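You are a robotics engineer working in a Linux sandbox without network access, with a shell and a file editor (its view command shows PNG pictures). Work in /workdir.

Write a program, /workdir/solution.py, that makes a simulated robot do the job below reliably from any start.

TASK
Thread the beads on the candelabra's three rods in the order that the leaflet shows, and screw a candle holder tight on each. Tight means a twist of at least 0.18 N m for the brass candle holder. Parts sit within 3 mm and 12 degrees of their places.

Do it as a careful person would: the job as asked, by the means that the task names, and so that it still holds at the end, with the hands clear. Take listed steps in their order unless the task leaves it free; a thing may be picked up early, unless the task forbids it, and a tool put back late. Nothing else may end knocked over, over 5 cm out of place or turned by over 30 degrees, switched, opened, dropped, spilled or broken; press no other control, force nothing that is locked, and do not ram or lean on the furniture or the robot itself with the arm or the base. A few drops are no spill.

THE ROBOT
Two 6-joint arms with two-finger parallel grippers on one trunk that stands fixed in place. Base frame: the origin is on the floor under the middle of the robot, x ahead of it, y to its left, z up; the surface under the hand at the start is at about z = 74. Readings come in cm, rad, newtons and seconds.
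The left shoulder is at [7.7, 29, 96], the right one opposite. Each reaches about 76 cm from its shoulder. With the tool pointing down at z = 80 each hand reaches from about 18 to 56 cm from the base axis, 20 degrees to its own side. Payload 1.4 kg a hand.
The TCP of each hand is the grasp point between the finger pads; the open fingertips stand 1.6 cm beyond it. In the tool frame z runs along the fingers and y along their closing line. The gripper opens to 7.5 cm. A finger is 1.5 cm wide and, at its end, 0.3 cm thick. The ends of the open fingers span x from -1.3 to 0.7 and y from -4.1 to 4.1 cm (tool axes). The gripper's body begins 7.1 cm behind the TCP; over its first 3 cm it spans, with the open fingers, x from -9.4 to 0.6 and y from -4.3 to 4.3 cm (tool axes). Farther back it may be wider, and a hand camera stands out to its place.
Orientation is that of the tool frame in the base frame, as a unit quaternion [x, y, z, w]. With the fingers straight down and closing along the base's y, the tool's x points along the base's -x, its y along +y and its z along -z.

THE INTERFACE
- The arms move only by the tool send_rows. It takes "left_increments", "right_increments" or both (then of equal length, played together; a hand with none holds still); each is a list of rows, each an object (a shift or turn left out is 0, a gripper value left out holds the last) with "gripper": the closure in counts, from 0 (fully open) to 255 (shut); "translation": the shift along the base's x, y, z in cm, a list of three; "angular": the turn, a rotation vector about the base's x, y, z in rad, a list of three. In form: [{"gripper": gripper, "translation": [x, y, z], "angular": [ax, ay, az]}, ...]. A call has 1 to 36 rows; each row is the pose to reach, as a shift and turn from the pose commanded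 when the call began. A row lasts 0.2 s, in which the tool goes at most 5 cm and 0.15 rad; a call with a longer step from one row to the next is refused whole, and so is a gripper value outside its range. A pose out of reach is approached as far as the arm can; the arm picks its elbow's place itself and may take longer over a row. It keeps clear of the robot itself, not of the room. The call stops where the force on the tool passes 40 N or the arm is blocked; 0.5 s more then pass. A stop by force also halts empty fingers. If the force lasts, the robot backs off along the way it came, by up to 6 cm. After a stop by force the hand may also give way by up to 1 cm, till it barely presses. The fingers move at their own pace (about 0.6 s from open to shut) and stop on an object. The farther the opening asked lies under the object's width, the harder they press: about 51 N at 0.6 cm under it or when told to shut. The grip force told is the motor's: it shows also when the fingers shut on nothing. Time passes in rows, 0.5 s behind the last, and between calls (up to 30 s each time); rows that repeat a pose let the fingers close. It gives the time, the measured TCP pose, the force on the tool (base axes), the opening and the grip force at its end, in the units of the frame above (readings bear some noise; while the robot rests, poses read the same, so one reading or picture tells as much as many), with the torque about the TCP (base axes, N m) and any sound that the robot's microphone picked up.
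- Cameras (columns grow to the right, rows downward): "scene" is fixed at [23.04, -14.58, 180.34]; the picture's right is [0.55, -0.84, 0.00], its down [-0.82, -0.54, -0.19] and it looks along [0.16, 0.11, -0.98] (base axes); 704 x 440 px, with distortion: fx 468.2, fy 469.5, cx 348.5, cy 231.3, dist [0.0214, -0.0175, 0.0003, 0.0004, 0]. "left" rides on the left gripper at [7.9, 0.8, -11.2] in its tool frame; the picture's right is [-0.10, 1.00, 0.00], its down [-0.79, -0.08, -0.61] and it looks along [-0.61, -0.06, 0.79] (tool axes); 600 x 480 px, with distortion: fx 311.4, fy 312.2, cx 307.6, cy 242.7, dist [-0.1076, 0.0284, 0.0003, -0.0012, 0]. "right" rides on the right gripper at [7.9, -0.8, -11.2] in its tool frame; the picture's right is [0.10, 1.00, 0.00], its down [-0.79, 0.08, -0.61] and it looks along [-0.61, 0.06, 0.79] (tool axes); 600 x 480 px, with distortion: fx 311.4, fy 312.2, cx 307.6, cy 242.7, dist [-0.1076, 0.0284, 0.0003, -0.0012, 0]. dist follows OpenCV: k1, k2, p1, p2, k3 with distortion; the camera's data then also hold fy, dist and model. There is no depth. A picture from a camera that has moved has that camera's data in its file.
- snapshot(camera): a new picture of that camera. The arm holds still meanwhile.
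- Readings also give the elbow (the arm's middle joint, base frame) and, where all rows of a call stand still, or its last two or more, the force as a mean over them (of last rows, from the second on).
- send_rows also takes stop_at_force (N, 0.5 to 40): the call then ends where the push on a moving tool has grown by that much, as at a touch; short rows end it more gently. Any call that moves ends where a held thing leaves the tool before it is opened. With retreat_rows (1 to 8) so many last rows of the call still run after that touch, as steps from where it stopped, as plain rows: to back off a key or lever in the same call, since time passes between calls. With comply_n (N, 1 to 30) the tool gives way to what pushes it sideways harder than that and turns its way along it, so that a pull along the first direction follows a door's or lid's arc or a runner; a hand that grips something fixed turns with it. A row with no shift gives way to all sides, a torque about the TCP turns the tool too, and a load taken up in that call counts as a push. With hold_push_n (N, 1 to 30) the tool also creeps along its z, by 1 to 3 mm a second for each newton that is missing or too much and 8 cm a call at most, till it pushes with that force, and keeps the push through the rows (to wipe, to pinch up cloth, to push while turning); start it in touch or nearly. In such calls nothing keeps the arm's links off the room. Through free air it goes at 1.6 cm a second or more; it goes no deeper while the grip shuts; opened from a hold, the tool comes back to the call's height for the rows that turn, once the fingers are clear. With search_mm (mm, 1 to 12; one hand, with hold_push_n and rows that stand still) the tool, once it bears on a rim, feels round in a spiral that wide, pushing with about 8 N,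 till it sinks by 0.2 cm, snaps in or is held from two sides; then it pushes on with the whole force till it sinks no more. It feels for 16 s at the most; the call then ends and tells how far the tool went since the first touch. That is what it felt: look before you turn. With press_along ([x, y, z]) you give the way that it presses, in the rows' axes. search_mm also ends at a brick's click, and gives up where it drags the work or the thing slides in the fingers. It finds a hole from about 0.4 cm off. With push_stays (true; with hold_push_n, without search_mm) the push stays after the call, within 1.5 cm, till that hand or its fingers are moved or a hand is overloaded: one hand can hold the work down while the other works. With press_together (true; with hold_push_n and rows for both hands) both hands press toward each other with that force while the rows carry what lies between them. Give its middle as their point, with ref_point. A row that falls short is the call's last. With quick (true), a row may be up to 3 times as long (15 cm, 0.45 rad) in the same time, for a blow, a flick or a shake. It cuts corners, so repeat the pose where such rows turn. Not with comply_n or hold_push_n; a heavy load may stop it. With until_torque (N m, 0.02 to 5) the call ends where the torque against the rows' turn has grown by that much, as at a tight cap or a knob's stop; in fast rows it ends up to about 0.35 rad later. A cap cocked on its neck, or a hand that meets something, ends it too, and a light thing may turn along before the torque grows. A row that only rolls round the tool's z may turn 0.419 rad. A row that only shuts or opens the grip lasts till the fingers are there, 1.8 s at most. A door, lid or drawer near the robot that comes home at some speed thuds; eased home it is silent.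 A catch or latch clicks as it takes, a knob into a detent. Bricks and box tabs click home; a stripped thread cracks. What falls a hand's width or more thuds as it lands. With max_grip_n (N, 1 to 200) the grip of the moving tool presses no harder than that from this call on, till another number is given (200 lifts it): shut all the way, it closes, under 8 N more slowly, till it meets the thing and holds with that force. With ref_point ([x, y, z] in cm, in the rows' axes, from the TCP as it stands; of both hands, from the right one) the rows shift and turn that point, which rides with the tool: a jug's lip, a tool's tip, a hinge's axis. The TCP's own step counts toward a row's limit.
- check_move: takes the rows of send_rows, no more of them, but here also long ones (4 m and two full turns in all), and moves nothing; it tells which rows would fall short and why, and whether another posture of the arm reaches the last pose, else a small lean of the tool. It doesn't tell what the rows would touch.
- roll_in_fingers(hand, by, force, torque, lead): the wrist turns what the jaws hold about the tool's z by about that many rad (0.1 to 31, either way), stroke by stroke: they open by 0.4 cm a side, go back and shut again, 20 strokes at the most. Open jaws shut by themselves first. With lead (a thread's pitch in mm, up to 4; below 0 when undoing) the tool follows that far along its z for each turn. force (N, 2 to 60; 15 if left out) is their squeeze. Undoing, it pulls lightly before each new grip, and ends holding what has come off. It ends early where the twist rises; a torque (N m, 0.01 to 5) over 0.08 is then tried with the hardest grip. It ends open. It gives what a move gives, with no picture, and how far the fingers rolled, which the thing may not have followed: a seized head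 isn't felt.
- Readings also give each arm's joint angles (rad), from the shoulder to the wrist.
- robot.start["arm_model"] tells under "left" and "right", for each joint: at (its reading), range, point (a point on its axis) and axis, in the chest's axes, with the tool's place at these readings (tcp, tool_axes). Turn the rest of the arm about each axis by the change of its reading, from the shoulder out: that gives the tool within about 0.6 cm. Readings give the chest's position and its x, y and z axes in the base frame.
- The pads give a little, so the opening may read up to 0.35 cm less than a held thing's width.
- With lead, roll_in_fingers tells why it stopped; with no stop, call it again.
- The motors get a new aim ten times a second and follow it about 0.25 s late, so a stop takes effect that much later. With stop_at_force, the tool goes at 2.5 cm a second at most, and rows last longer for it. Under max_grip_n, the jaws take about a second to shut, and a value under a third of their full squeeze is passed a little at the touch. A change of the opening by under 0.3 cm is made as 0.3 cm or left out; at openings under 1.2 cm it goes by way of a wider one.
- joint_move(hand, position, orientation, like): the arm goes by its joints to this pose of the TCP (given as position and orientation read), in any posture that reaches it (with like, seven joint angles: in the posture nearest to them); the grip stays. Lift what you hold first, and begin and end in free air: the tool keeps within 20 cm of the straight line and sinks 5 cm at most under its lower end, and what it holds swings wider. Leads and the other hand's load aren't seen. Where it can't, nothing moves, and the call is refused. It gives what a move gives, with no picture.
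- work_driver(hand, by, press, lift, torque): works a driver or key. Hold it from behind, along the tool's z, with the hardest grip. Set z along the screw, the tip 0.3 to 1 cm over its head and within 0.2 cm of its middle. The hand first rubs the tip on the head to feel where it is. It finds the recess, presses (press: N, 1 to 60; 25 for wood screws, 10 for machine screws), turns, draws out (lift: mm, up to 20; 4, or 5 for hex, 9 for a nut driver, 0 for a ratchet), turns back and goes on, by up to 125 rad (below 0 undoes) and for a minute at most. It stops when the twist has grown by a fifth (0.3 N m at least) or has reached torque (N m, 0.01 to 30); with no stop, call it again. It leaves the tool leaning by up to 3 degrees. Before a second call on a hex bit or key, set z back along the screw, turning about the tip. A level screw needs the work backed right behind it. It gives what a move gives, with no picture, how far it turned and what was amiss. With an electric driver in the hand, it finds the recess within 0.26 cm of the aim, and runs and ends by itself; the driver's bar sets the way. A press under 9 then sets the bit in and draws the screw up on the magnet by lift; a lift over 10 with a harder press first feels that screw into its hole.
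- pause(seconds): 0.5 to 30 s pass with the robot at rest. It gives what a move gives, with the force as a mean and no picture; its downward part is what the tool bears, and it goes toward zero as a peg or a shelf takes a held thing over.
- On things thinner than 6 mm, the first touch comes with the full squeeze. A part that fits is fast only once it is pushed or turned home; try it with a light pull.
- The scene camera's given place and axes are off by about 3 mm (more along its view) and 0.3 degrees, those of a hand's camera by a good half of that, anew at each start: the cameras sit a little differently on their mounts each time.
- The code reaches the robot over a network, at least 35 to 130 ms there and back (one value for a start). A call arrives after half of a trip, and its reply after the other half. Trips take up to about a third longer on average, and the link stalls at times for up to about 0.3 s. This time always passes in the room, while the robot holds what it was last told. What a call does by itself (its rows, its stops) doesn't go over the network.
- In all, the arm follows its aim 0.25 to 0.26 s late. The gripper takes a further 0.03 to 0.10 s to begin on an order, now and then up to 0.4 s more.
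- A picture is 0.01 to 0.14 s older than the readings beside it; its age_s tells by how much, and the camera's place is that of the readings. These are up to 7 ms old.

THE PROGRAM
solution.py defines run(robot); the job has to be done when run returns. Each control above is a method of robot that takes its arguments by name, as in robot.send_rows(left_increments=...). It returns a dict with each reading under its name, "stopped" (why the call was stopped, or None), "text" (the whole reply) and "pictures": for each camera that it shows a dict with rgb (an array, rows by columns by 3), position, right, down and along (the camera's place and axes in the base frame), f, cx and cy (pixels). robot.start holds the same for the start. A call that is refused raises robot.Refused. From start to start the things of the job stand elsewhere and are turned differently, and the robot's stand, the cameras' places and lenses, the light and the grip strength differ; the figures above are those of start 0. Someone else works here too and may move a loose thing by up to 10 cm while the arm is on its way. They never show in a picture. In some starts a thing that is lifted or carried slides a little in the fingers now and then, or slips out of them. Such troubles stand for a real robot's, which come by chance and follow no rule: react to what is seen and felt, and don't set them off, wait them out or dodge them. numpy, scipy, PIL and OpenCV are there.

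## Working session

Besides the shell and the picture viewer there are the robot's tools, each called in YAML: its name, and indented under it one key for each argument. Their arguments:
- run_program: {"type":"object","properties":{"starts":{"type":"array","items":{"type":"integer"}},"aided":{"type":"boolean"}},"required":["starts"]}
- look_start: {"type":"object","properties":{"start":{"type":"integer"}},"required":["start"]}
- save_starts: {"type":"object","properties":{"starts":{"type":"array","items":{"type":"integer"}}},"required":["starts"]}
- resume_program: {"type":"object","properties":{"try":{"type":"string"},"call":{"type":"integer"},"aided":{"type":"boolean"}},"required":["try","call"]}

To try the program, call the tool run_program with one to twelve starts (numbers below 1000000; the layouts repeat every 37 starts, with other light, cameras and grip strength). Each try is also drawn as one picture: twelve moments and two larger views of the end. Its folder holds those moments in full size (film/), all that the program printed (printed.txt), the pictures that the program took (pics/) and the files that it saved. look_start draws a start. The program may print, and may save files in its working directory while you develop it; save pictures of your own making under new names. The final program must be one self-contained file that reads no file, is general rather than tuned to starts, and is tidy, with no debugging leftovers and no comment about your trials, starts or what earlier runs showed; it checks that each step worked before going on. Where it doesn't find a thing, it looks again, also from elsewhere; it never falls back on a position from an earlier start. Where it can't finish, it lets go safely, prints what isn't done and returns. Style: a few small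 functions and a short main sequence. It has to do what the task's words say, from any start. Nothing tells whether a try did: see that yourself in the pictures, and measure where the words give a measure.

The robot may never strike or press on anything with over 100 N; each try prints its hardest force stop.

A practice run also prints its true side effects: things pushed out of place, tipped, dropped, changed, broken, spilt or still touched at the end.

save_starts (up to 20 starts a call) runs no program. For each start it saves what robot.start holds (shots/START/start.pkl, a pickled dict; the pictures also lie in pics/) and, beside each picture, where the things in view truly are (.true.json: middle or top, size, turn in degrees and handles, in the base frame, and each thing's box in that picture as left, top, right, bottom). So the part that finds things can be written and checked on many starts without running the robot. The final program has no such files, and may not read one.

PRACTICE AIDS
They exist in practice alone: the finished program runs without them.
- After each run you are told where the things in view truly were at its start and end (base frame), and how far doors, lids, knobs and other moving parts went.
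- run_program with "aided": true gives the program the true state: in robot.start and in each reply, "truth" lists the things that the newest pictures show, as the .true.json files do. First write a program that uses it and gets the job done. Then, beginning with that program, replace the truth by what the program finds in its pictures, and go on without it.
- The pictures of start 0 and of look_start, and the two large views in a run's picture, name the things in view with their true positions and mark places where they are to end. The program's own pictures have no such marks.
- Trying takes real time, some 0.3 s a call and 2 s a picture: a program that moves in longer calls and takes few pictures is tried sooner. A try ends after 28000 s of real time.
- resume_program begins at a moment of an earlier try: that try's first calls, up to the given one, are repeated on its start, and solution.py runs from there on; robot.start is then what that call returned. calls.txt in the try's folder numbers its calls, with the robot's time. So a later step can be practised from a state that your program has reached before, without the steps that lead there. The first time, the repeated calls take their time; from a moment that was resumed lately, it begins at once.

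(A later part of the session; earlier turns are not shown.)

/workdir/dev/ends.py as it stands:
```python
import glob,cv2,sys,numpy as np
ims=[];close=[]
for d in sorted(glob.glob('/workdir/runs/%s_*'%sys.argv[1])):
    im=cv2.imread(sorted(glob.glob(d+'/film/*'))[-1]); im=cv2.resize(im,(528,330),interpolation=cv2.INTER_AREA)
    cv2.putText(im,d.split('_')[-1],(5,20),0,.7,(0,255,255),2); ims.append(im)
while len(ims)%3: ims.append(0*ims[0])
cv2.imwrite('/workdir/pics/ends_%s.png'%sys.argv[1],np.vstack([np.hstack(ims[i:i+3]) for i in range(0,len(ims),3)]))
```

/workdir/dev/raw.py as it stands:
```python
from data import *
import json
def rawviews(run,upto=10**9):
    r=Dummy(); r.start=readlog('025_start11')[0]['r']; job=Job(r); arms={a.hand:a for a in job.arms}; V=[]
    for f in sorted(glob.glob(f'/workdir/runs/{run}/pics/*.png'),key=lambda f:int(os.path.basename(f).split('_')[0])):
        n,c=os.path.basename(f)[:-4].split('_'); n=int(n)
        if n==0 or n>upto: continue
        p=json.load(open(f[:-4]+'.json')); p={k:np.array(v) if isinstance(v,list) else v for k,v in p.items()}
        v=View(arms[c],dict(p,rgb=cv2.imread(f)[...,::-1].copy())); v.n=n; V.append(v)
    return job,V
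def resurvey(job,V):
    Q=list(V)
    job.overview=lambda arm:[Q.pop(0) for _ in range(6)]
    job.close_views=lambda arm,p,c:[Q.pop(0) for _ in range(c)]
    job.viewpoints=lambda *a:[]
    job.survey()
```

run_program:
  starts: [197,198,199,200,201,202,203,204,205,206,207,208]

```text
start 197: the program ran to its end; ended at 1403 s after 1121 calls; force stops 0; side effects: none; picture: runs/034_start197/film.png
truly, at the start (base frame, cm): candelabra base middle [50.9, -4.8, 83.5], turned -79.0 degrees; gold spacer bead middle [58.4, 5.8, 75.6], turned -172.0 degrees; large teal bead middle [60.0, -30.2, 76.6], turned 94.0 degrees; pink faceted bead middle [39.5, -26.5, 76.0], turned 19.0 degrees; large cream pearl middle [28.4, 25.5, 76.1], turned -54.0 degrees; purple barrel bead middle [46.8, -22.5, 76.4], turned -117.0 degrees; gold spacer bead middle [45.1, 18.0, 75.6], turned -79.0 degrees; purple barrel bead middle [36.6, -31.0, 76.4], turned 19.0 degrees; large cream pearl middle [41.1, 18.8, 76.1], turned -157.0 degrees; large teal bead middle [53.0, -36.7, 76.6], turned 113.0 degrees; large cream pearl middle [51.5, 19.2, 76.1], turned -79.0 degrees; pink faceted bead middle [43.3, -31.0, 76.0], turned -139.0 degrees; gold spacer bead middle [62.0, -34.4, 75.6], turned 66.0 degrees; gold spacer bead middle [43.2, -35.2, 75.6], turned 116.0 degrees; large teal bead middle [46.0, 13.3, 76.6], turned 43.0 degrees; pink faceted bead middle [40.7, 32.9, 74.9], turned 161.0 degrees
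truly, at the end (base frame, cm): candelabra base middle [50.8, -4.8, 83.5], turned -79.0 degrees; gold spacer bead middle [49.3, 2.9, 77.8], turned -173.0 degrees; large teal bead middle [50.8, -4.8, 84.6], turned 113.0 degrees; pink faceted bead middle [50.8, -4.8, 89.1], turned 20.0 degrees; large cream pearl middle [50.8, -4.7, 87.1], turned -12.0 degrees; purple barrel bead middle [49.4, 2.9, 86.6], turned -94.0 degrees; gold spacer bead middle [50.8, -4.8, 90.5], turned -106.0 degrees; purple barrel bead middle [52.2, -12.4, 86.6], turned 6.0 degrees; large cream pearl middle [52.1, -12.4, 84.2], turned -173.0 degrees; large teal bead middle [52.2, -12.4, 79.9], turned 135.0 degrees; large cream pearl middle [49.4, 2.9, 84.2], turned -95.0 degrees; pink faceted bead middle [52.1, -12.4, 82.3], turned -123.0 degrees; gold spacer bead middle [52.2, -12.5, 77.8], turned 141.0 degrees; gold spacer bead middle [50.8, -4.8, 77.8], turned -146.0 degrees; large teal bead middle [49.3, 2.8, 79.9], turned 56.0 degrees; pink faceted bead middle [49.4, 2.9, 82.3], turned 160.0 degrees

start 198: the program ran to its end; ended at 1506 s after 1103 calls; force stops 0; side effects: none; picture: runs/034_start198/film.png
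truly, at the start (base frame, cm): candelabra base middle [43.8, -6.5, 83.5], turned -97.0 degrees; gold spacer bead middle [49.8, 8.2, 75.6], turned 158.0 degrees; large teal bead middle [34.3, -24.3, 76.6], turned -148.0 degrees; pink faceted bead middle [22.7, -27.8, 76.0], turned 0.0 degrees; large cream pearl middle [34.5, 31.4, 75.2], turned -135.0 degrees; purple barrel bead middle [27.5, -33.0, 76.4], turned 107.0 degrees; gold spacer bead middle [28.6, -1.6, 75.6], turned -12.0 degrees; purple barrel bead middle [22.8, -21.5, 76.4], turned 3.0 degrees; large cream pearl middle [43.4, 21.7, 76.2], turned -94.0 degrees; large teal bead middle [46.4, -38.3, 76.6], turned -153.0 degrees; large cream pearl middle [51.7, 16.2, 76.1], turned -97.0 degrees; pink faceted bead middle [28.0, -21.5, 76.0], turned 126.0 degrees; gold spacer bead middle [32.1, -36.1, 75.6], turned 63.0 degrees; gold spacer bead middle [50.7, -29.2, 75.6], turned 97.0 degrees; large teal bead middle [32.7, 11.2, 76.6], turned 131.0 degrees; pink faceted bead middle [55.0, 25.3, 76.0], turned 103.0 degrees
truly, at the end (base frame, cm): candelabra base middle [43.6, -6.5, 83.5], turned -98.0 degrees; gold spacer bead middle [44.7, 1.3, 77.8], turned 163.0 degrees; large teal bead middle [43.7, -6.4, 84.6], turned -104.0 degrees; pink faceted bead middle [43.6, -6.5, 89.1], turned 131.0 degrees; large cream pearl middle [43.6, -6.5, 87.1], turned -73.0 degrees; purple barrel bead middle [42.5, -14.2, 86.6], turned -179.0 degrees; gold spacer bead middle [42.5, -14.1, 77.8], turned -58.0 degrees; purple barrel bead middle [44.7, 1.3, 86.6], turned 74.0 degrees; large cream pearl middle [42.5, -14.1, 84.2], turned -97.0 degrees; large teal bead middle [44.7, 1.2, 79.9], turned -79.0 degrees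; large cream pearl middle [44.7, 1.3, 84.2], turned -114.0 degrees; pink faceted bead middle [42.5, -14.2, 82.3], turned 94.0 degrees; gold spacer bead middle [43.6, -6.5, 90.5], turned 120.0 degrees; gold spacer bead middle [43.6, -6.5, 77.8], turned 123.0 degrees; large teal bead middle [42.5, -14.2, 79.9], turned 87.0 degrees; pink faceted bead middle [44.7, 1.3, 82.3], turned 83.0 degrees

start 199: the program ran to its end; ended at 1575 s after 1213 calls; force stops 0; side effects: none; picture: runs/034_start199/film.png
truly, at the start (base frame, cm): candelabra base middle [50.1, 18.5, 83.5], turned -77.0 degrees; gold spacer bead middle [57.1, 28.4, 75.6], turned -29.0 degrees; large teal bead middle [41.1, -2.8, 76.6], turned 90.0 degrees; pink faceted bead middle [45.7, -11.3, 76.0], turned -33.0 degrees; large cream pearl middle [49.5, 55.5, 75.1], turned -90.0 degrees; purple barrel bead middle [30.4, -3.0, 75.3], turned -179.0 degrees; gold spacer bead middle [29.1, 29.7, 75.6], turned 153.0 degrees; purple barrel bead middle [57.3, -1.7, 76.4], turned -177.0 degrees; large cream pearl middle [31.4, 42.6, 76.2], turned 52.0 degrees; large teal bead middle [62.3, -1.0, 76.6], turned -98.0 degrees; large cream pearl middle [54.8, 48.2, 75.1], turned 69.0 degrees; pink faceted bead middle [50.1, 1.3, 76.0], turned 116.0 degrees; gold spacer bead middle [53.3, -9.0, 75.6], turned -37.0 degrees; gold spacer bead middle [67.6, -7.9, 74.5], turned 110.0 degrees; large teal bead middle [36.4, 31.1, 76.6], turned 64.0 degrees; pink faceted bead middle [27.0, 50.2, 75.3], turned -127.0 degrees
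truly, at the end (base frame, cm): candelabra base middle [49.9, 19.0, 83.5], turned -77.0 degrees; gold spacer bead middle [48.1, 26.5, 77.8], turned -22.0 degrees; large teal bead middle [48.0, 26.6, 79.9], turned 134.0 degrees; pink faceted bead middle [51.6, 11.4, 82.3], turned 11.0 degrees; large cream pearl middle [49.8, 19.0, 87.1], turned 161.0 degrees; purple barrel bead middle [49.9, 19.0, 79.7], turned -147.0 degrees; gold spacer bead middle [49.9, 19.0, 77.8], turned 73.0 degrees; purple barrel bead middle [51.6, 11.4, 86.6], turned -151.0 degrees; large cream pearl middle [49.9, 18.9, 82.0], turned 30.0 degrees; large teal bead middle [49.8, 18.9, 84.6], turned -91.0 degrees; large cream pearl middle [51.6, 11.4, 84.2], turned 37.0 degrees; pink faceted bead middle [48.1, 26.5, 82.3], turned 143.0 degrees; gold spacer bead middle [51.6, 11.4, 77.8], turned 0.0 degrees; gold spacer bead middle [49.9, 19.0, 90.5], turned 146.0 degrees; large teal bead middle [51.6, 11.4, 79.9], turned 88.0 degrees; pink faceted bead middle [49.8, 19.0, 89.1], turned 131.0 degrees

start 200: the program ran to its end; ended at 1414 s after 1164 calls; force stops 0; side effects: none; picture: runs/034_start200/film.png
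truly, at the start (base frame, cm): candelabra base middle [52.3, 9.7, 83.5], turned -76.0 degrees; gold spacer bead middle [56.0, 28.3, 75.6], turned 179.0 degrees; large teal bead middle [68.4, -15.6, 76.6], turned 123.0 degrees; pink faceted bead middle [48.6, -15.1, 76.0], turned -51.0 degrees; large cream pearl middle [37.5, 45.9, 75.1], turned -120.0 degrees; purple barrel bead middle [44.7, -19.6, 76.4], turned -70.0 degrees; gold spacer bead middle [44.2, 3.6, 75.6], turned 110.0 degrees; purple barrel bead middle [63.7, -10.4, 76.4], turned -101.0 degrees; large cream pearl middle [29.0, 38.2, 76.2], turned -121.0 degrees; large teal bead middle [53.8, -7.8, 76.6], turned -107.0 degrees; large cream pearl middle [51.6, 33.8, 76.1], turned -76.0 degrees; pink faceted bead middle [43.5, -10.0, 76.0], turned -146.0 degrees; gold spacer bead middle [50.7, -19.8, 75.6], turned -117.0 degrees; gold spacer bead middle [39.0, -15.0, 75.6], turned -120.0 degrees; large teal bead middle [35.9, 21.9, 76.6], turned 0.0 degrees; pink faceted bead middle [42.3, 42.3, 76.0], turned 104.0 degrees
truly, at the end (base frame, cm): candelabra base middle [52.3, 10.3, 83.5], turned -76.0 degrees; gold spacer bead middle [52.3, 10.4, 77.8], turned 157.0 degrees; large teal bead middle [52.3, 10.3, 84.6], turned 157.0 degrees; pink faceted bead middle [54.3, 2.8, 82.3], turned -36.0 degrees; large cream pearl middle [52.4, 10.4, 82.0], turned -135.0 degrees; purple barrel bead middle [50.3, 17.9, 86.6], turned -36.0 degrees; gold spacer bead middle [50.3, 17.9, 77.8], turned 140.0 degrees; purple barrel bead middle [54.3, 2.8, 86.6], turned -88.0 degrees; large cream pearl middle [52.3, 10.3, 87.1], turned -84.0 degrees; large teal bead middle [54.3, 2.8, 79.9], turned -94.0 degrees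; large cream pearl middle [50.4, 17.9, 84.2], turned -91.0 degrees; pink faceted bead middle [52.4, 10.3, 89.1], turned -130.0 degrees; gold spacer bead middle [52.4, 10.3, 90.5], turned -94.0 degrees; gold spacer bead middle [54.2, 2.8, 77.8], turned -74.0 degrees; large teal bead middle [50.3, 17.9, 79.9], turned 15.0 degrees; pink faceted bead middle [50.3, 17.9, 82.3], turned 77.0 degrees

start 201: the program ran to its end; ended at 1447 s after 1167 calls; force stops 0; side effects: none; picture: runs/034_start201/film.png
truly, at the start (base frame, cm): candelabra base middle [45.7, -5.3, 83.5], turned -91.0 degrees; gold spacer bead middle [53.0, 4.6, 75.6], turned -145.0 degrees; large teal bead middle [38.4, -33.1, 76.6], turned 114.0 degrees; pink faceted bead middle [25.3, -26.0, 75.3], turned 18.0 degrees; large cream pearl middle [35.0, 24.8, 76.2], turned 80.0 degrees; purple barrel bead middle [57.4, -31.3, 75.3], turned 22.0 degrees; gold spacer bead middle [57.7, 23.9, 74.5], turned 31.0 degrees; purple barrel bead middle [54.6, -22.7, 76.4], turned -154.0 degrees; large cream pearl middle [49.3, 34.5, 75.1], turned -173.0 degrees; large teal bead middle [31.9, -31.1, 76.6], turned -96.0 degrees; large cream pearl middle [40.1, 17.7, 76.2], turned -61.0 degrees; pink faceted bead middle [50.7, -27.6, 76.0], turned -111.0 degrees; gold spacer bead middle [54.0, -37.7, 75.6], turned -71.0 degrees; gold spacer bead middle [27.3, -33.5, 75.6], turned 88.0 degrees; large teal bead middle [33.4, 6.1, 76.6], turned -93.0 degrees; pink faceted bead middle [52.8, 28.5, 76.0], turned 146.0 degrees
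truly, at the end (base frame, cm): candelabra base middle [45.7, -5.4, 83.5], turned -91.0 degrees; gold spacer bead middle [45.9, 2.4, 77.8], turned -160.0 degrees; large teal bead middle [45.5, -13.2, 79.9], turned 139.0 degrees; pink faceted bead middle [45.7, -5.3, 89.1], turned -51.0 degrees; large cream pearl middle [45.7, -5.4, 87.1], turned 100.0 degrees; purple barrel bead middle [45.6, -13.2, 86.6], turned 44.0 degrees; gold spacer bead middle [45.7, -5.3, 90.5], turned -16.0 degrees; purple barrel bead middle [45.7, -5.3, 79.7], turned -132.0 degrees; large cream pearl middle [45.8, 2.4, 84.2], turned 143.0 degrees; large teal bead middle [45.7, -5.4, 84.6], turned -7.0 degrees; large cream pearl middle [45.6, -13.2, 84.2], turned -92.0 degrees; pink faceted bead middle [45.5, -13.1, 82.3], turned -97.0 degrees; gold spacer bead middle [45.7, -5.4, 77.8], turned -33.0 degrees; gold spacer bead middle [45.5, -13.2, 77.8], turned 50.0 degrees; large teal bead middle [45.9, 2.5, 79.9], turned -82.0 degrees; pink faceted bead middle [45.9, 2.5, 82.3], turned 118.0 degrees

start 202: the program ran to its end; ended at 1375 s after 1077 calls; force stops 0; side effects: none; picture: runs/034_start202/film.png
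truly, at the start (base frame, cm): candelabra base middle [39.6, -4.5, 83.5], turned -88.0 degrees; gold spacer bead middle [48.8, -3.5, 75.6], turned -98.0 degrees; large teal bead middle [47.9, -23.6, 76.6], turned -89.0 degrees; pink faceted bead middle [34.0, -33.8, 76.0], turned 174.0 degrees; large cream pearl middle [26.6, 26.6, 76.1], turned -53.0 degrees; purple barrel bead middle [43.6, -34.5, 76.4], turned -76.0 degrees; gold spacer bead middle [22.7, 4.1, 75.6], turned 141.0 degrees; purple barrel bead middle [24.0, -27.1, 76.4], turned 96.0 degrees; large cream pearl middle [22.0, 19.6, 76.1], turned -16.0 degrees; large teal bead middle [23.6, -34.5, 76.6], turned -163.0 degrees; large cream pearl middle [39.5, 13.4, 76.1], turned 150.0 degrees; pink faceted bead middle [48.0, -36.4, 76.0], turned 109.0 degrees; gold spacer bead middle [37.9, -33.3, 75.6], turned 77.0 degrees; gold spacer bead middle [52.1, -34.6, 74.5], turned 158.0 degrees; large teal bead middle [29.1, 5.7, 76.6], turned 109.0 degrees; pink faceted bead middle [47.6, 32.7, 74.9], turned 96.0 degrees
truly, at the end (base frame, cm): candelabra base middle [39.5, -4.7, 83.5], turned -89.0 degrees; gold spacer bead middle [39.6, -12.5, 77.8], turned -144.0 degrees; large teal bead middle [39.4, 3.1, 79.9], turned -43.0 degrees; pink faceted bead middle [39.6, -12.5, 82.3], turned -166.0 degrees; large cream pearl middle [39.5, -4.7, 87.1], turned -173.0 degrees; purple barrel bead middle [39.4, -4.7, 79.7], turned -31.0 degrees; gold spacer bead middle [39.5, -4.6, 77.8], turned 88.0 degrees; purple barrel bead middle [39.6, -12.5, 86.6], turned 58.0 degrees; large cream pearl middle [39.7, -12.5, 84.2], turned -97.0 degrees; large teal bead middle [39.5, -4.7, 84.6], turned 165.0 degrees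; large cream pearl middle [39.4, 3.1, 84.2], turned 135.0 degrees; pink faceted bead middle [39.3, 3.1, 82.3], turned 167.0 degrees; gold spacer bead middle [39.4, 3.1, 77.8], turned 135.0 degrees; gold spacer bead middle [39.5, -4.7, 90.5], turned -167.0 degrees; large teal bead middle [39.7, -12.5, 79.9], turned 43.0 degrees; pink faceted bead middle [39.5, -4.7, 89.1], turned -17.0 degrees

start 203: the program ran to its end; ended at 1681 s after 1398 calls; force stops 0; side effects: none; picture: runs/034_start203/film.png
truly, at the start (base frame, cm): candelabra base middle [61.1, -6.3, 83.5], turned -101.0 degrees; gold spacer bead middle [69.8, 3.4, 75.6], turned 20.0 degrees; large teal bead middle [51.9, -29.7, 76.6], turned 57.0 degrees; pink faceted bead middle [42.1, -20.5, 76.0], turned -33.0 degrees; large cream pearl middle [54.3, 32.0, 75.1], turned 115.0 degrees; purple barrel bead middle [47.0, -31.2, 76.4], turned 168.0 degrees; gold spacer bead middle [44.5, 5.8, 75.6], turned -79.0 degrees; purple barrel bead middle [60.1, -35.3, 76.4], turned 127.0 degrees; large cream pearl middle [52.7, 21.7, 76.1], turned -160.0 degrees; large teal bead middle [40.5, -31.6, 76.6], turned 81.0 degrees; large cream pearl middle [65.5, 11.1, 76.1], turned -125.0 degrees; pink faceted bead middle [68.1, -34.5, 74.9], turned -12.0 degrees; gold spacer bead middle [52.6, -37.2, 75.6], turned 84.0 degrees; gold spacer bead middle [47.9, -22.0, 75.6], turned 48.0 degrees; large teal bead middle [57.6, 17.2, 76.6], turned -146.0 degrees; pink faceted bead middle [62.5, 31.0, 74.9], turned -37.0 degrees
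truly, at the end (base frame, cm): candelabra base middle [61.1, -6.3, 83.5], turned -101.0 degrees; gold spacer bead middle [77.0, -1.1, 75.0], turned -114.0 degrees; large teal bead middle [59.7, -13.9, 79.9], turned 66.0 degrees; pink faceted bead middle [62.6, 1.4, 82.3], turned -18.0 degrees; large cream pearl middle [61.1, -6.3, 87.1], turned 153.0 degrees; purple barrel bead middle [59.6, -14.0, 86.6], turned -178.0 degrees; gold spacer bead middle [62.5, 1.4, 77.8], turned -104.0 degrees; purple barrel bead middle [61.1, -6.3, 79.7], turned 147.0 degrees; large cream pearl middle [62.6, 1.4, 84.2], turned 179.0 degrees; large teal bead middle [61.1, -6.3, 84.6], turned 44.0 degrees; large cream pearl middle [59.6, -13.9, 84.2], turned -163.0 degrees; pink faceted bead middle [59.6, -13.9, 82.3], turned 10.0 degrees; gold spacer bead middle [61.1, -6.3, 77.8], turned 114.0 degrees; gold spacer bead middle [59.6, -14.0, 77.8], turned 56.0 degrees; large teal bead middle [62.5, 1.3, 79.9], turned -163.0 degrees; pink faceted bead middle [61.1, -6.3, 89.0], turned -7.0 degrees
Stopped because found no gold spacer that can be taken. Not done:
  gold spacer on the middle rod
  candle holder on the left rod
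  candle holder on the right rod
  candle holder on the middle rod

start 204: the program ran to its end; ended at 1425 s after 1168 calls; force stops 0; side effects: none; picture: runs/034_start204/film.png
truly, at the start (base frame, cm): candelabra base middle [53.6, -11.5, 83.5], turned -103.0 degrees; gold spacer bead middle [65.3, 0.6, 75.6], turned -76.0 degrees; large teal bead middle [33.1, -30.4, 76.6], turned -89.0 degrees; pink faceted bead middle [59.7, -41.5, 74.9], turned -109.0 degrees; large cream pearl middle [62.0, 19.7, 76.1], turned -84.0 degrees; purple barrel bead middle [52.0, -41.9, 76.4], turned -103.0 degrees; gold spacer bead middle [42.6, 4.1, 75.6], turned 62.0 degrees; purple barrel bead middle [31.6, -38.2, 76.4], turned -153.0 degrees; large cream pearl middle [57.9, 22.1, 76.2], turned 149.0 degrees; large teal bead middle [45.4, -30.7, 76.6], turned -29.0 degrees; large cream pearl middle [63.6, 10.3, 76.1], turned -103.0 degrees; pink faceted bead middle [52.0, -35.0, 76.0], turned -160.0 degrees; gold spacer bead middle [38.4, -39.7, 75.6], turned 169.0 degrees; gold spacer bead middle [39.5, -34.8, 75.6], turned -143.0 degrees; large teal bead middle [55.4, 8.7, 76.6], turned 137.0 degrees; pink faceted bead middle [67.4, 18.9, 76.0], turned -130.0 degrees
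truly, at the end (base frame, cm): candelabra base middle [53.2, -11.5, 83.5], turned -103.0 degrees; large teal bead middle [51.5, -19.1, 79.9], turned -125.0 degrees; pink faceted bead middle [51.5, -19.2, 82.3], turned -95.0 degrees; large cream pearl middle [53.3, -11.5, 82.0], turned -88.0 degrees; purple barrel bead middle [53.3, -11.5, 79.7], turned -35.0 degrees; gold spacer bead middle [54.9, -3.9, 77.8], turned 24.0 degrees; purple barrel bead middle [51.5, -19.2, 86.6], turned -74.0 degrees; large cream pearl middle [55.0, -4.0, 84.2], turned 118.0 degrees; large teal bead middle [55.0, -3.9, 79.9], turned -12.0 degrees; large cream pearl middle [53.3, -11.5, 87.1], turned -119.0 degrees; pink faceted bead middle [55.0, -3.9, 82.3], turned -138.0 degrees; gold spacer bead middle [51.5, -19.2, 77.8], turned -168.0 degrees; gold spacer bead middle [53.2, -11.6, 77.8], turned -105.0 degrees; large teal bead middle [53.2, -11.5, 84.6], turned 166.0 degrees; large cream pearl middle [51.5, -19.1, 84.2], turned -37.0 degrees; purple barrel bead middle [55.0, -4.0, 86.6], turned -119.0 degrees

start 205: the program ran to its end; ended at 1487 s after 1118 calls; force stops 0; side effects: none; picture: runs/034_start205/film.png
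truly, at the start (base frame, cm): candelabra base middle [41.7, -11.4, 83.5], turned -91.0 degrees; gold spacer bead middle [51.0, 0.3, 75.6], turned 152.0 degrees; large teal bead middle [33.8, -35.3, 76.6], turned 8.0 degrees; pink faceted bead middle [41.7, -31.7, 76.0], turned -61.0 degrees; large cream pearl middle [38.3, 26.5, 75.1], turned 159.0 degrees; purple barrel bead middle [53.1, -41.2, 75.0], turned -97.0 degrees; gold spacer bead middle [26.6, 10.4, 75.6], turned 29.0 degrees; purple barrel bead middle [23.4, -36.8, 76.4], turned -59.0 degrees; large cream pearl middle [41.5, 13.1, 76.2], turned 145.0 degrees; large teal bead middle [25.9, -43.1, 76.6], turned 57.0 degrees; large cream pearl middle [55.9, 15.2, 75.2], turned -84.0 degrees; pink faceted bead middle [36.1, -41.3, 76.0], turned 94.0 degrees; gold spacer bead middle [50.4, -36.1, 75.6], turned 160.0 degrees; gold spacer bead middle [24.4, -32.2, 75.6], turned 58.0 degrees; large teal bead middle [36.0, 5.9, 76.6], turned 54.0 degrees; pink faceted bead middle [48.4, 25.7, 74.9], turned 174.0 degrees
truly, at the end (base frame, cm): candelabra base middle [41.6, -11.5, 83.5], turned -91.0 degrees; gold spacer bead middle [41.5, -19.4, 77.8], turned 160.0 degrees; large teal bead middle [41.5, -19.3, 79.9], turned 12.0 degrees; pink faceted bead middle [41.7, -3.8, 82.3], turned -27.0 degrees; large cream pearl middle [41.6, -19.4, 84.2], turned 178.0 degrees; purple barrel bead middle [41.6, -19.3, 86.6], turned -41.0 degrees; gold spacer bead middle [41.7, -3.7, 77.8], turned -2.0 degrees; purple barrel bead middle [41.6, -3.8, 86.6], turned -80.0 degrees; large cream pearl middle [41.6, -11.6, 82.0], turned 112.0 degrees; large teal bead middle [41.6, -11.6, 84.6], turned 176.0 degrees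; large cream pearl middle [41.5, -11.5, 87.1], turned -169.0 degrees; pink faceted bead middle [41.5, -19.3, 82.3], turned 121.0 degrees; gold spacer bead middle [41.6, -11.6, 77.8], turned -110.0 degrees; gold spacer bead middle [41.5, -11.6, 90.5], turned -3.0 degrees; large teal bead middle [41.7, -3.8, 79.9], turned 70.0 degrees; pink faceted bead middle [41.6, -11.6, 89.1], turned -175.0 degrees

start 206: the program ran to its end; ended at 1510 s after 1168 calls; force stops 0; side effects: none; picture: runs/034_start206/film.png
truly, at the start (base frame, cm): candelabra base middle [46.1, 3.2, 83.5], turned -96.0 degrees; gold spacer bead middle [54.5, 11.8, 75.6], turned -74.0 degrees; large teal bead middle [40.6, -15.9, 76.6], turned -156.0 degrees; pink faceted bead middle [28.9, -15.2, 76.0], turned -149.0 degrees; large cream pearl middle [37.2, 41.2, 75.2], turned 179.0 degrees; purple barrel bead middle [45.5, -23.7, 76.4], turned -14.0 degrees; gold spacer bead middle [49.0, 25.7, 75.6], turned -3.0 degrees; purple barrel bead middle [34.6, -14.6, 76.4], turned -179.0 degrees; large cream pearl middle [53.4, 40.6, 75.2], turned 52.0 degrees; large teal bead middle [27.2, -25.4, 76.6], turned -174.0 degrees; large cream pearl middle [60.6, 38.3, 75.1], turned 49.0 degrees; pink faceted bead middle [40.2, -24.0, 76.0], turned -144.0 degrees; gold spacer bead middle [55.6, -26.3, 74.5], turned 29.0 degrees; gold spacer bead middle [28.3, -20.4, 75.6], turned -157.0 degrees; large teal bead middle [43.1, 22.3, 76.6], turned 86.0 degrees; pink faceted bead middle [43.1, 27.5, 76.0], turned 166.0 degrees
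truly, at the end (base frame, cm): candelabra base middle [45.9, 3.3, 83.5], turned -95.0 degrees; gold spacer bead middle [46.6, 11.0, 77.8], turned -82.0 degrees; large teal bead middle [45.1, -4.5, 79.9], turned -155.0 degrees; pink faceted bead middle [45.8, 3.3, 89.1], turned -130.0 degrees; large cream pearl middle [45.1, -4.5, 84.2], turned 54.0 degrees; purple barrel bead middle [45.1, -4.5, 86.6], turned 8.0 degrees; gold spacer bead middle [45.9, 3.3, 77.8], turned -26.0 degrees; purple barrel bead middle [45.9, 3.3, 79.7], turned -156.0 degrees; large cream pearl middle [45.8, 3.3, 87.1], turned 82.0 degrees; large teal bead middle [45.8, 3.3, 84.6], turned 140.0 degrees; large cream pearl middle [46.6, 11.0, 84.2], turned -2.0 degrees; pink faceted bead middle [45.1, -4.5, 82.3], turned -115.0 degrees; gold spacer bead middle [45.1, -4.4, 77.8], turned 52.0 degrees; gold spacer bead middle [45.8, 3.3, 90.5], turned -115.0 degrees; large teal bead middle [46.6, 11.1, 79.9], turned 113.0 degrees; pink faceted bead middle [46.5, 11.0, 82.3], turned 160.0 degrees

start 207: the program ran to its end; ended at 1564 s after 1180 calls; force stops 0; side effects: none; picture: runs/034_start207/film.png
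truly, at the start (base frame, cm): candelabra base middle [49.8, 20.4, 83.5], turned -76.0 degrees; gold spacer bead middle [59.2, 12.2, 75.6], turned -13.0 degrees; large teal bead middle [50.5, 1.6, 76.6], turned -172.0 degrees; pink faceted bead middle [47.7, -11.1, 76.0], turned 113.0 degrees; large cream pearl middle [25.9, 41.9, 76.2], turned 36.0 degrees; purple barrel bead middle [64.6, -5.2, 76.4], turned 67.0 degrees; gold spacer bead middle [42.6, 12.2, 75.6], turned -86.0 degrees; purple barrel bead middle [50.8, -5.5, 76.4], turned 91.0 degrees; large cream pearl middle [35.0, 49.3, 76.2], turned -99.0 degrees; large teal bead middle [62.3, 4.4, 76.6], turned 3.0 degrees; large cream pearl middle [30.3, 37.9, 76.2], turned 153.0 degrees; pink faceted bead middle [42.8, -13.8, 76.0], turned 20.0 degrees; gold spacer bead middle [43.7, -5.5, 75.6], turned -170.0 degrees; large teal bead middle [33.2, 33.1, 76.6], turned -180.0 degrees; pink faceted bead middle [27.7, 48.2, 76.0], turned 49.0 degrees; large cream pearl middle [58.5, -7.1, 76.1], turned -140.0 degrees
truly, at the end (base frame, cm): candelabra base middle [49.6, 20.8, 83.5], turned -77.0 degrees; gold spacer bead middle [47.8, 28.3, 77.8], turned 8.0 degrees; large teal bead middle [47.7, 28.3, 79.9], turned -140.0 degrees; pink faceted bead middle [49.6, 20.8, 89.1], turned 134.0 degrees; large cream pearl middle [51.3, 13.1, 84.2], turned -93.0 degrees; purple barrel bead middle [51.3, 13.1, 86.6], turned 77.0 degrees; gold spacer bead middle [49.6, 20.7, 77.8], turned -65.0 degrees; purple barrel bead middle [47.7, 28.3, 86.6], turned 122.0 degrees; large cream pearl middle [47.7, 28.3, 84.2], turned -139.0 degrees; large teal bead middle [49.6, 20.8, 84.6], turned 8.0 degrees; large cream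 pearl middle [49.6, 20.7, 82.0], turned 64.0 degrees; pink faceted bead middle [51.3, 13.2, 82.3], turned 71.0 degrees; gold spacer bead middle [49.5, 20.7, 90.5], turned 151.0 degrees; gold spacer bead middle [51.4, 13.2, 77.8], turned -134.0 degrees; large teal bead middle [51.4, 13.2, 79.9], turned -157.0 degrees; pink faceted bead middle [47.7, 28.3, 82.3], turned -10.0 degrees

start 208: the program ran to its end; ended at 1560 s after 1188 calls; force stops 0; side effects: none; picture: runs/034_start208/film.png
truly, at the start (base frame, cm): candelabra base middle [39.3, 3.0, 83.5], turned -88.0 degrees; gold spacer bead middle [46.4, 7.0, 75.6], turned 42.0 degrees; large teal bead middle [38.3, -27.0, 76.6], turned -132.0 degrees; pink faceted bead middle [22.7, -17.4, 76.0], turned 155.0 degrees; large cream pearl middle [21.2, 31.1, 76.2], turned 58.0 degrees; purple barrel bead middle [26.1, -24.7, 76.4], turned 71.0 degrees; gold spacer bead middle [23.3, 16.0, 75.6], turned 25.0 degrees; purple barrel bead middle [49.4, -28.0, 76.4], turned -112.0 degrees; large cream pearl middle [35.0, 29.2, 76.2], turned 165.0 degrees; large teal bead middle [40.7, -17.1, 76.6], turned -72.0 degrees; large cream pearl middle [43.3, 26.7, 76.1], turned -88.0 degrees; gold spacer bead middle [51.3, -21.4, 74.9], turned -97.0 degrees; gold spacer bead middle [44.1, -25.4, 75.6], turned 164.0 degrees; large teal bead middle [37.3, 24.7, 76.6], turned -87.0 degrees; pink faceted bead middle [39.3, 39.5, 75.3], turned 3.0 degrees; large cream pearl middle [45.9, -18.0, 76.1], turned -59.0 degrees
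truly, at the end (base frame, cm): candelabra base middle [39.3, 3.1, 83.5], turned -89.0 degrees; gold spacer bead middle [39.1, 10.9, 77.8], turned 25.0 degrees; large teal bead middle [39.3, 3.1, 84.6], turned -97.0 degrees; pink faceted bead middle [39.1, 10.9, 82.3], turned -131.0 degrees; large cream pearl middle [39.3, 3.1, 87.1], turned 120.0 degrees; purple barrel bead middle [39.5, -4.7, 86.6], turned -162.0 degrees; gold spacer bead middle [39.5, -4.7, 77.8], turned -29.0 degrees; purple barrel bead middle [39.3, 3.2, 79.7], turned -68.0 degrees; large cream pearl middle [39.5, -4.6, 84.2], turned 148.0 degrees; large teal bead middle [39.5, -4.7, 79.9], turned -75.0 degrees; large cream pearl middle [39.1, 10.9, 84.2], turned -105.0 degrees; pink faceted bead middle [39.5, -4.7, 82.3], turned 146.0 degrees; gold spacer bead middle [39.2, 3.1, 90.5], turned -52.0 degrees; gold spacer bead middle [39.3, 3.1, 77.8], turned -160.0 degrees; large teal bead middle [39.1, 10.9, 79.9], turned -30.0 degrees; pink faceted bead middle [39.2, 3.1, 89.1], turned 90.0 degrees
```

```bash
cd /workdir && cmp solution.py dev/sol_033.py && echo same && cd dev && python3 ends.py 034 && cat contact.py && sed -n 1,6p ../runs/034_start203/calls.txt | cut -c1-200 && ls ../runs/034_start203/pics | head -5
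```

```text
same
import glob,cv2,sys,os,numpy as np
run,a,b,step=sys.argv[1],*map(int,sys.argv[2:5]); cols=int(sys.argv[5]) if len(sys.argv)>5 else 10
F=sorted(glob.glob(f'/workdir/runs/{run}/pics/*.png'),key=lambda f:int(os.path.basename(f).split('_')[0]))
ims=[];w=1600//cols
for f in F[a:b if b else None:step]:
    im=cv2.resize(cv2.imread(f)[::-1,::-1][100:],(w,int(w*380/600)),interpolation=cv2.INTER_AREA); cv2.putText(im,os.path.basename(f)[:5],(2,12),0,.45,(0,255,255),1); ims.append(im)
while len(ims)%cols: ims.append(0*ims[0])
cv2.imwrite('/workdir/pics/contact.png',np.vstack([np.hstack(ims[i:i+cols]) for i in range(0,len(ims),cols)])); print(len(F))
1 2.0 s send_rows
2 3.5 s send_rows
3 3.6 s snapshot
4 5.5 s send_rows
5 5.5 s snapshot
6 7.3 s send_rows
000_left.json
000_left.png
000_right.json
000_right.png
000_scene.json
```

View /workdir/pics/ends_034.png

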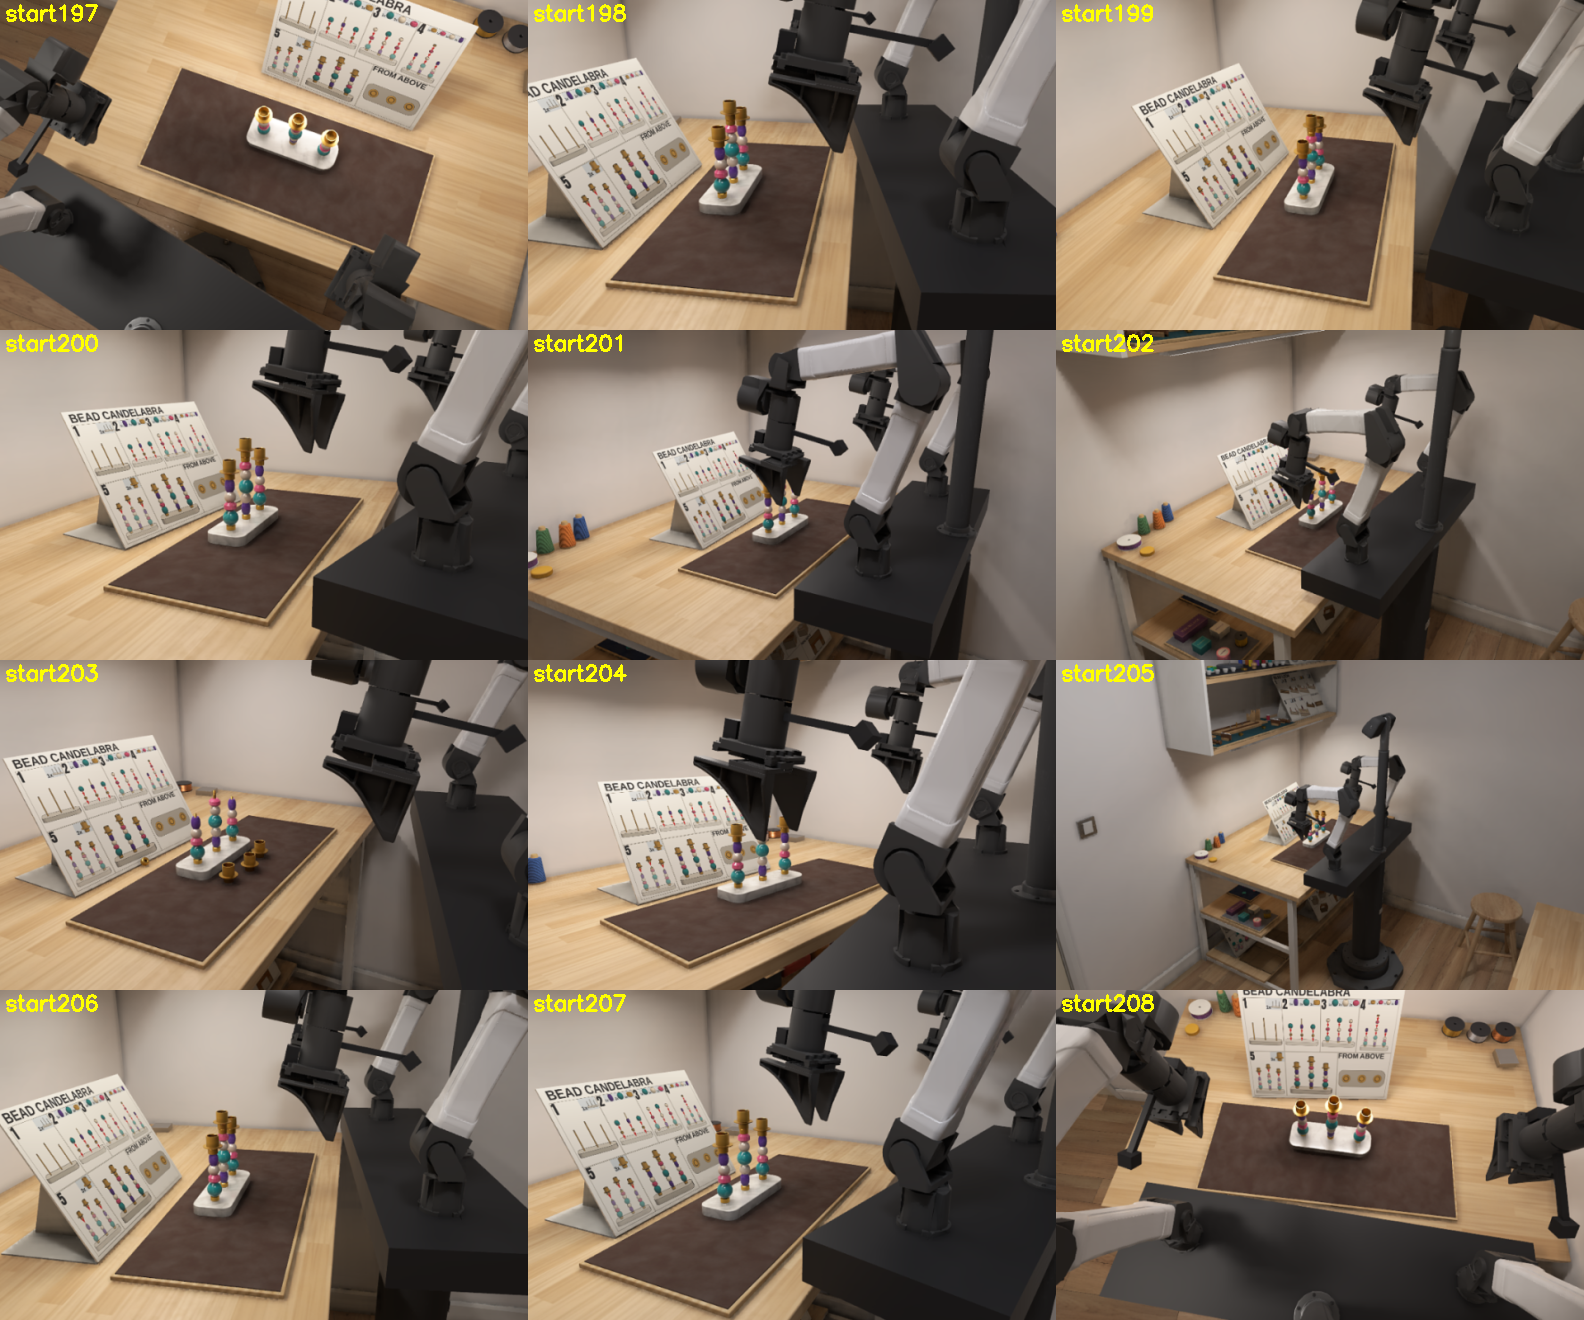

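```bash
cd /workdir && cmp solution.py dev/sol_033.py && echo same && ls runs | tail -15 && cat runs/034_start203/printed.txt && ls runs/034_start203 && wc -l runs/034_start203/calls.txt && cat contact.py && cat raw.py
```

```text
same
033_start67
033_start68
033_start71
034_start197
034_start198
034_start199
034_start200
034_start201
034_start202
034_start203
034_start204
034_start205
034_start206
034_start207
034_start208
Stopped because found no gold spacer that can be taken. Not done:
  gold spacer on the middle rod
  candle holder on the left rod
  candle holder on the right rod
  candle holder on the middle rod
calls.txt
film
film.png
pics
printed.txt
solution.py
1398 runs/034_start203/calls.txtcat: contact.py: No such file or directory
```

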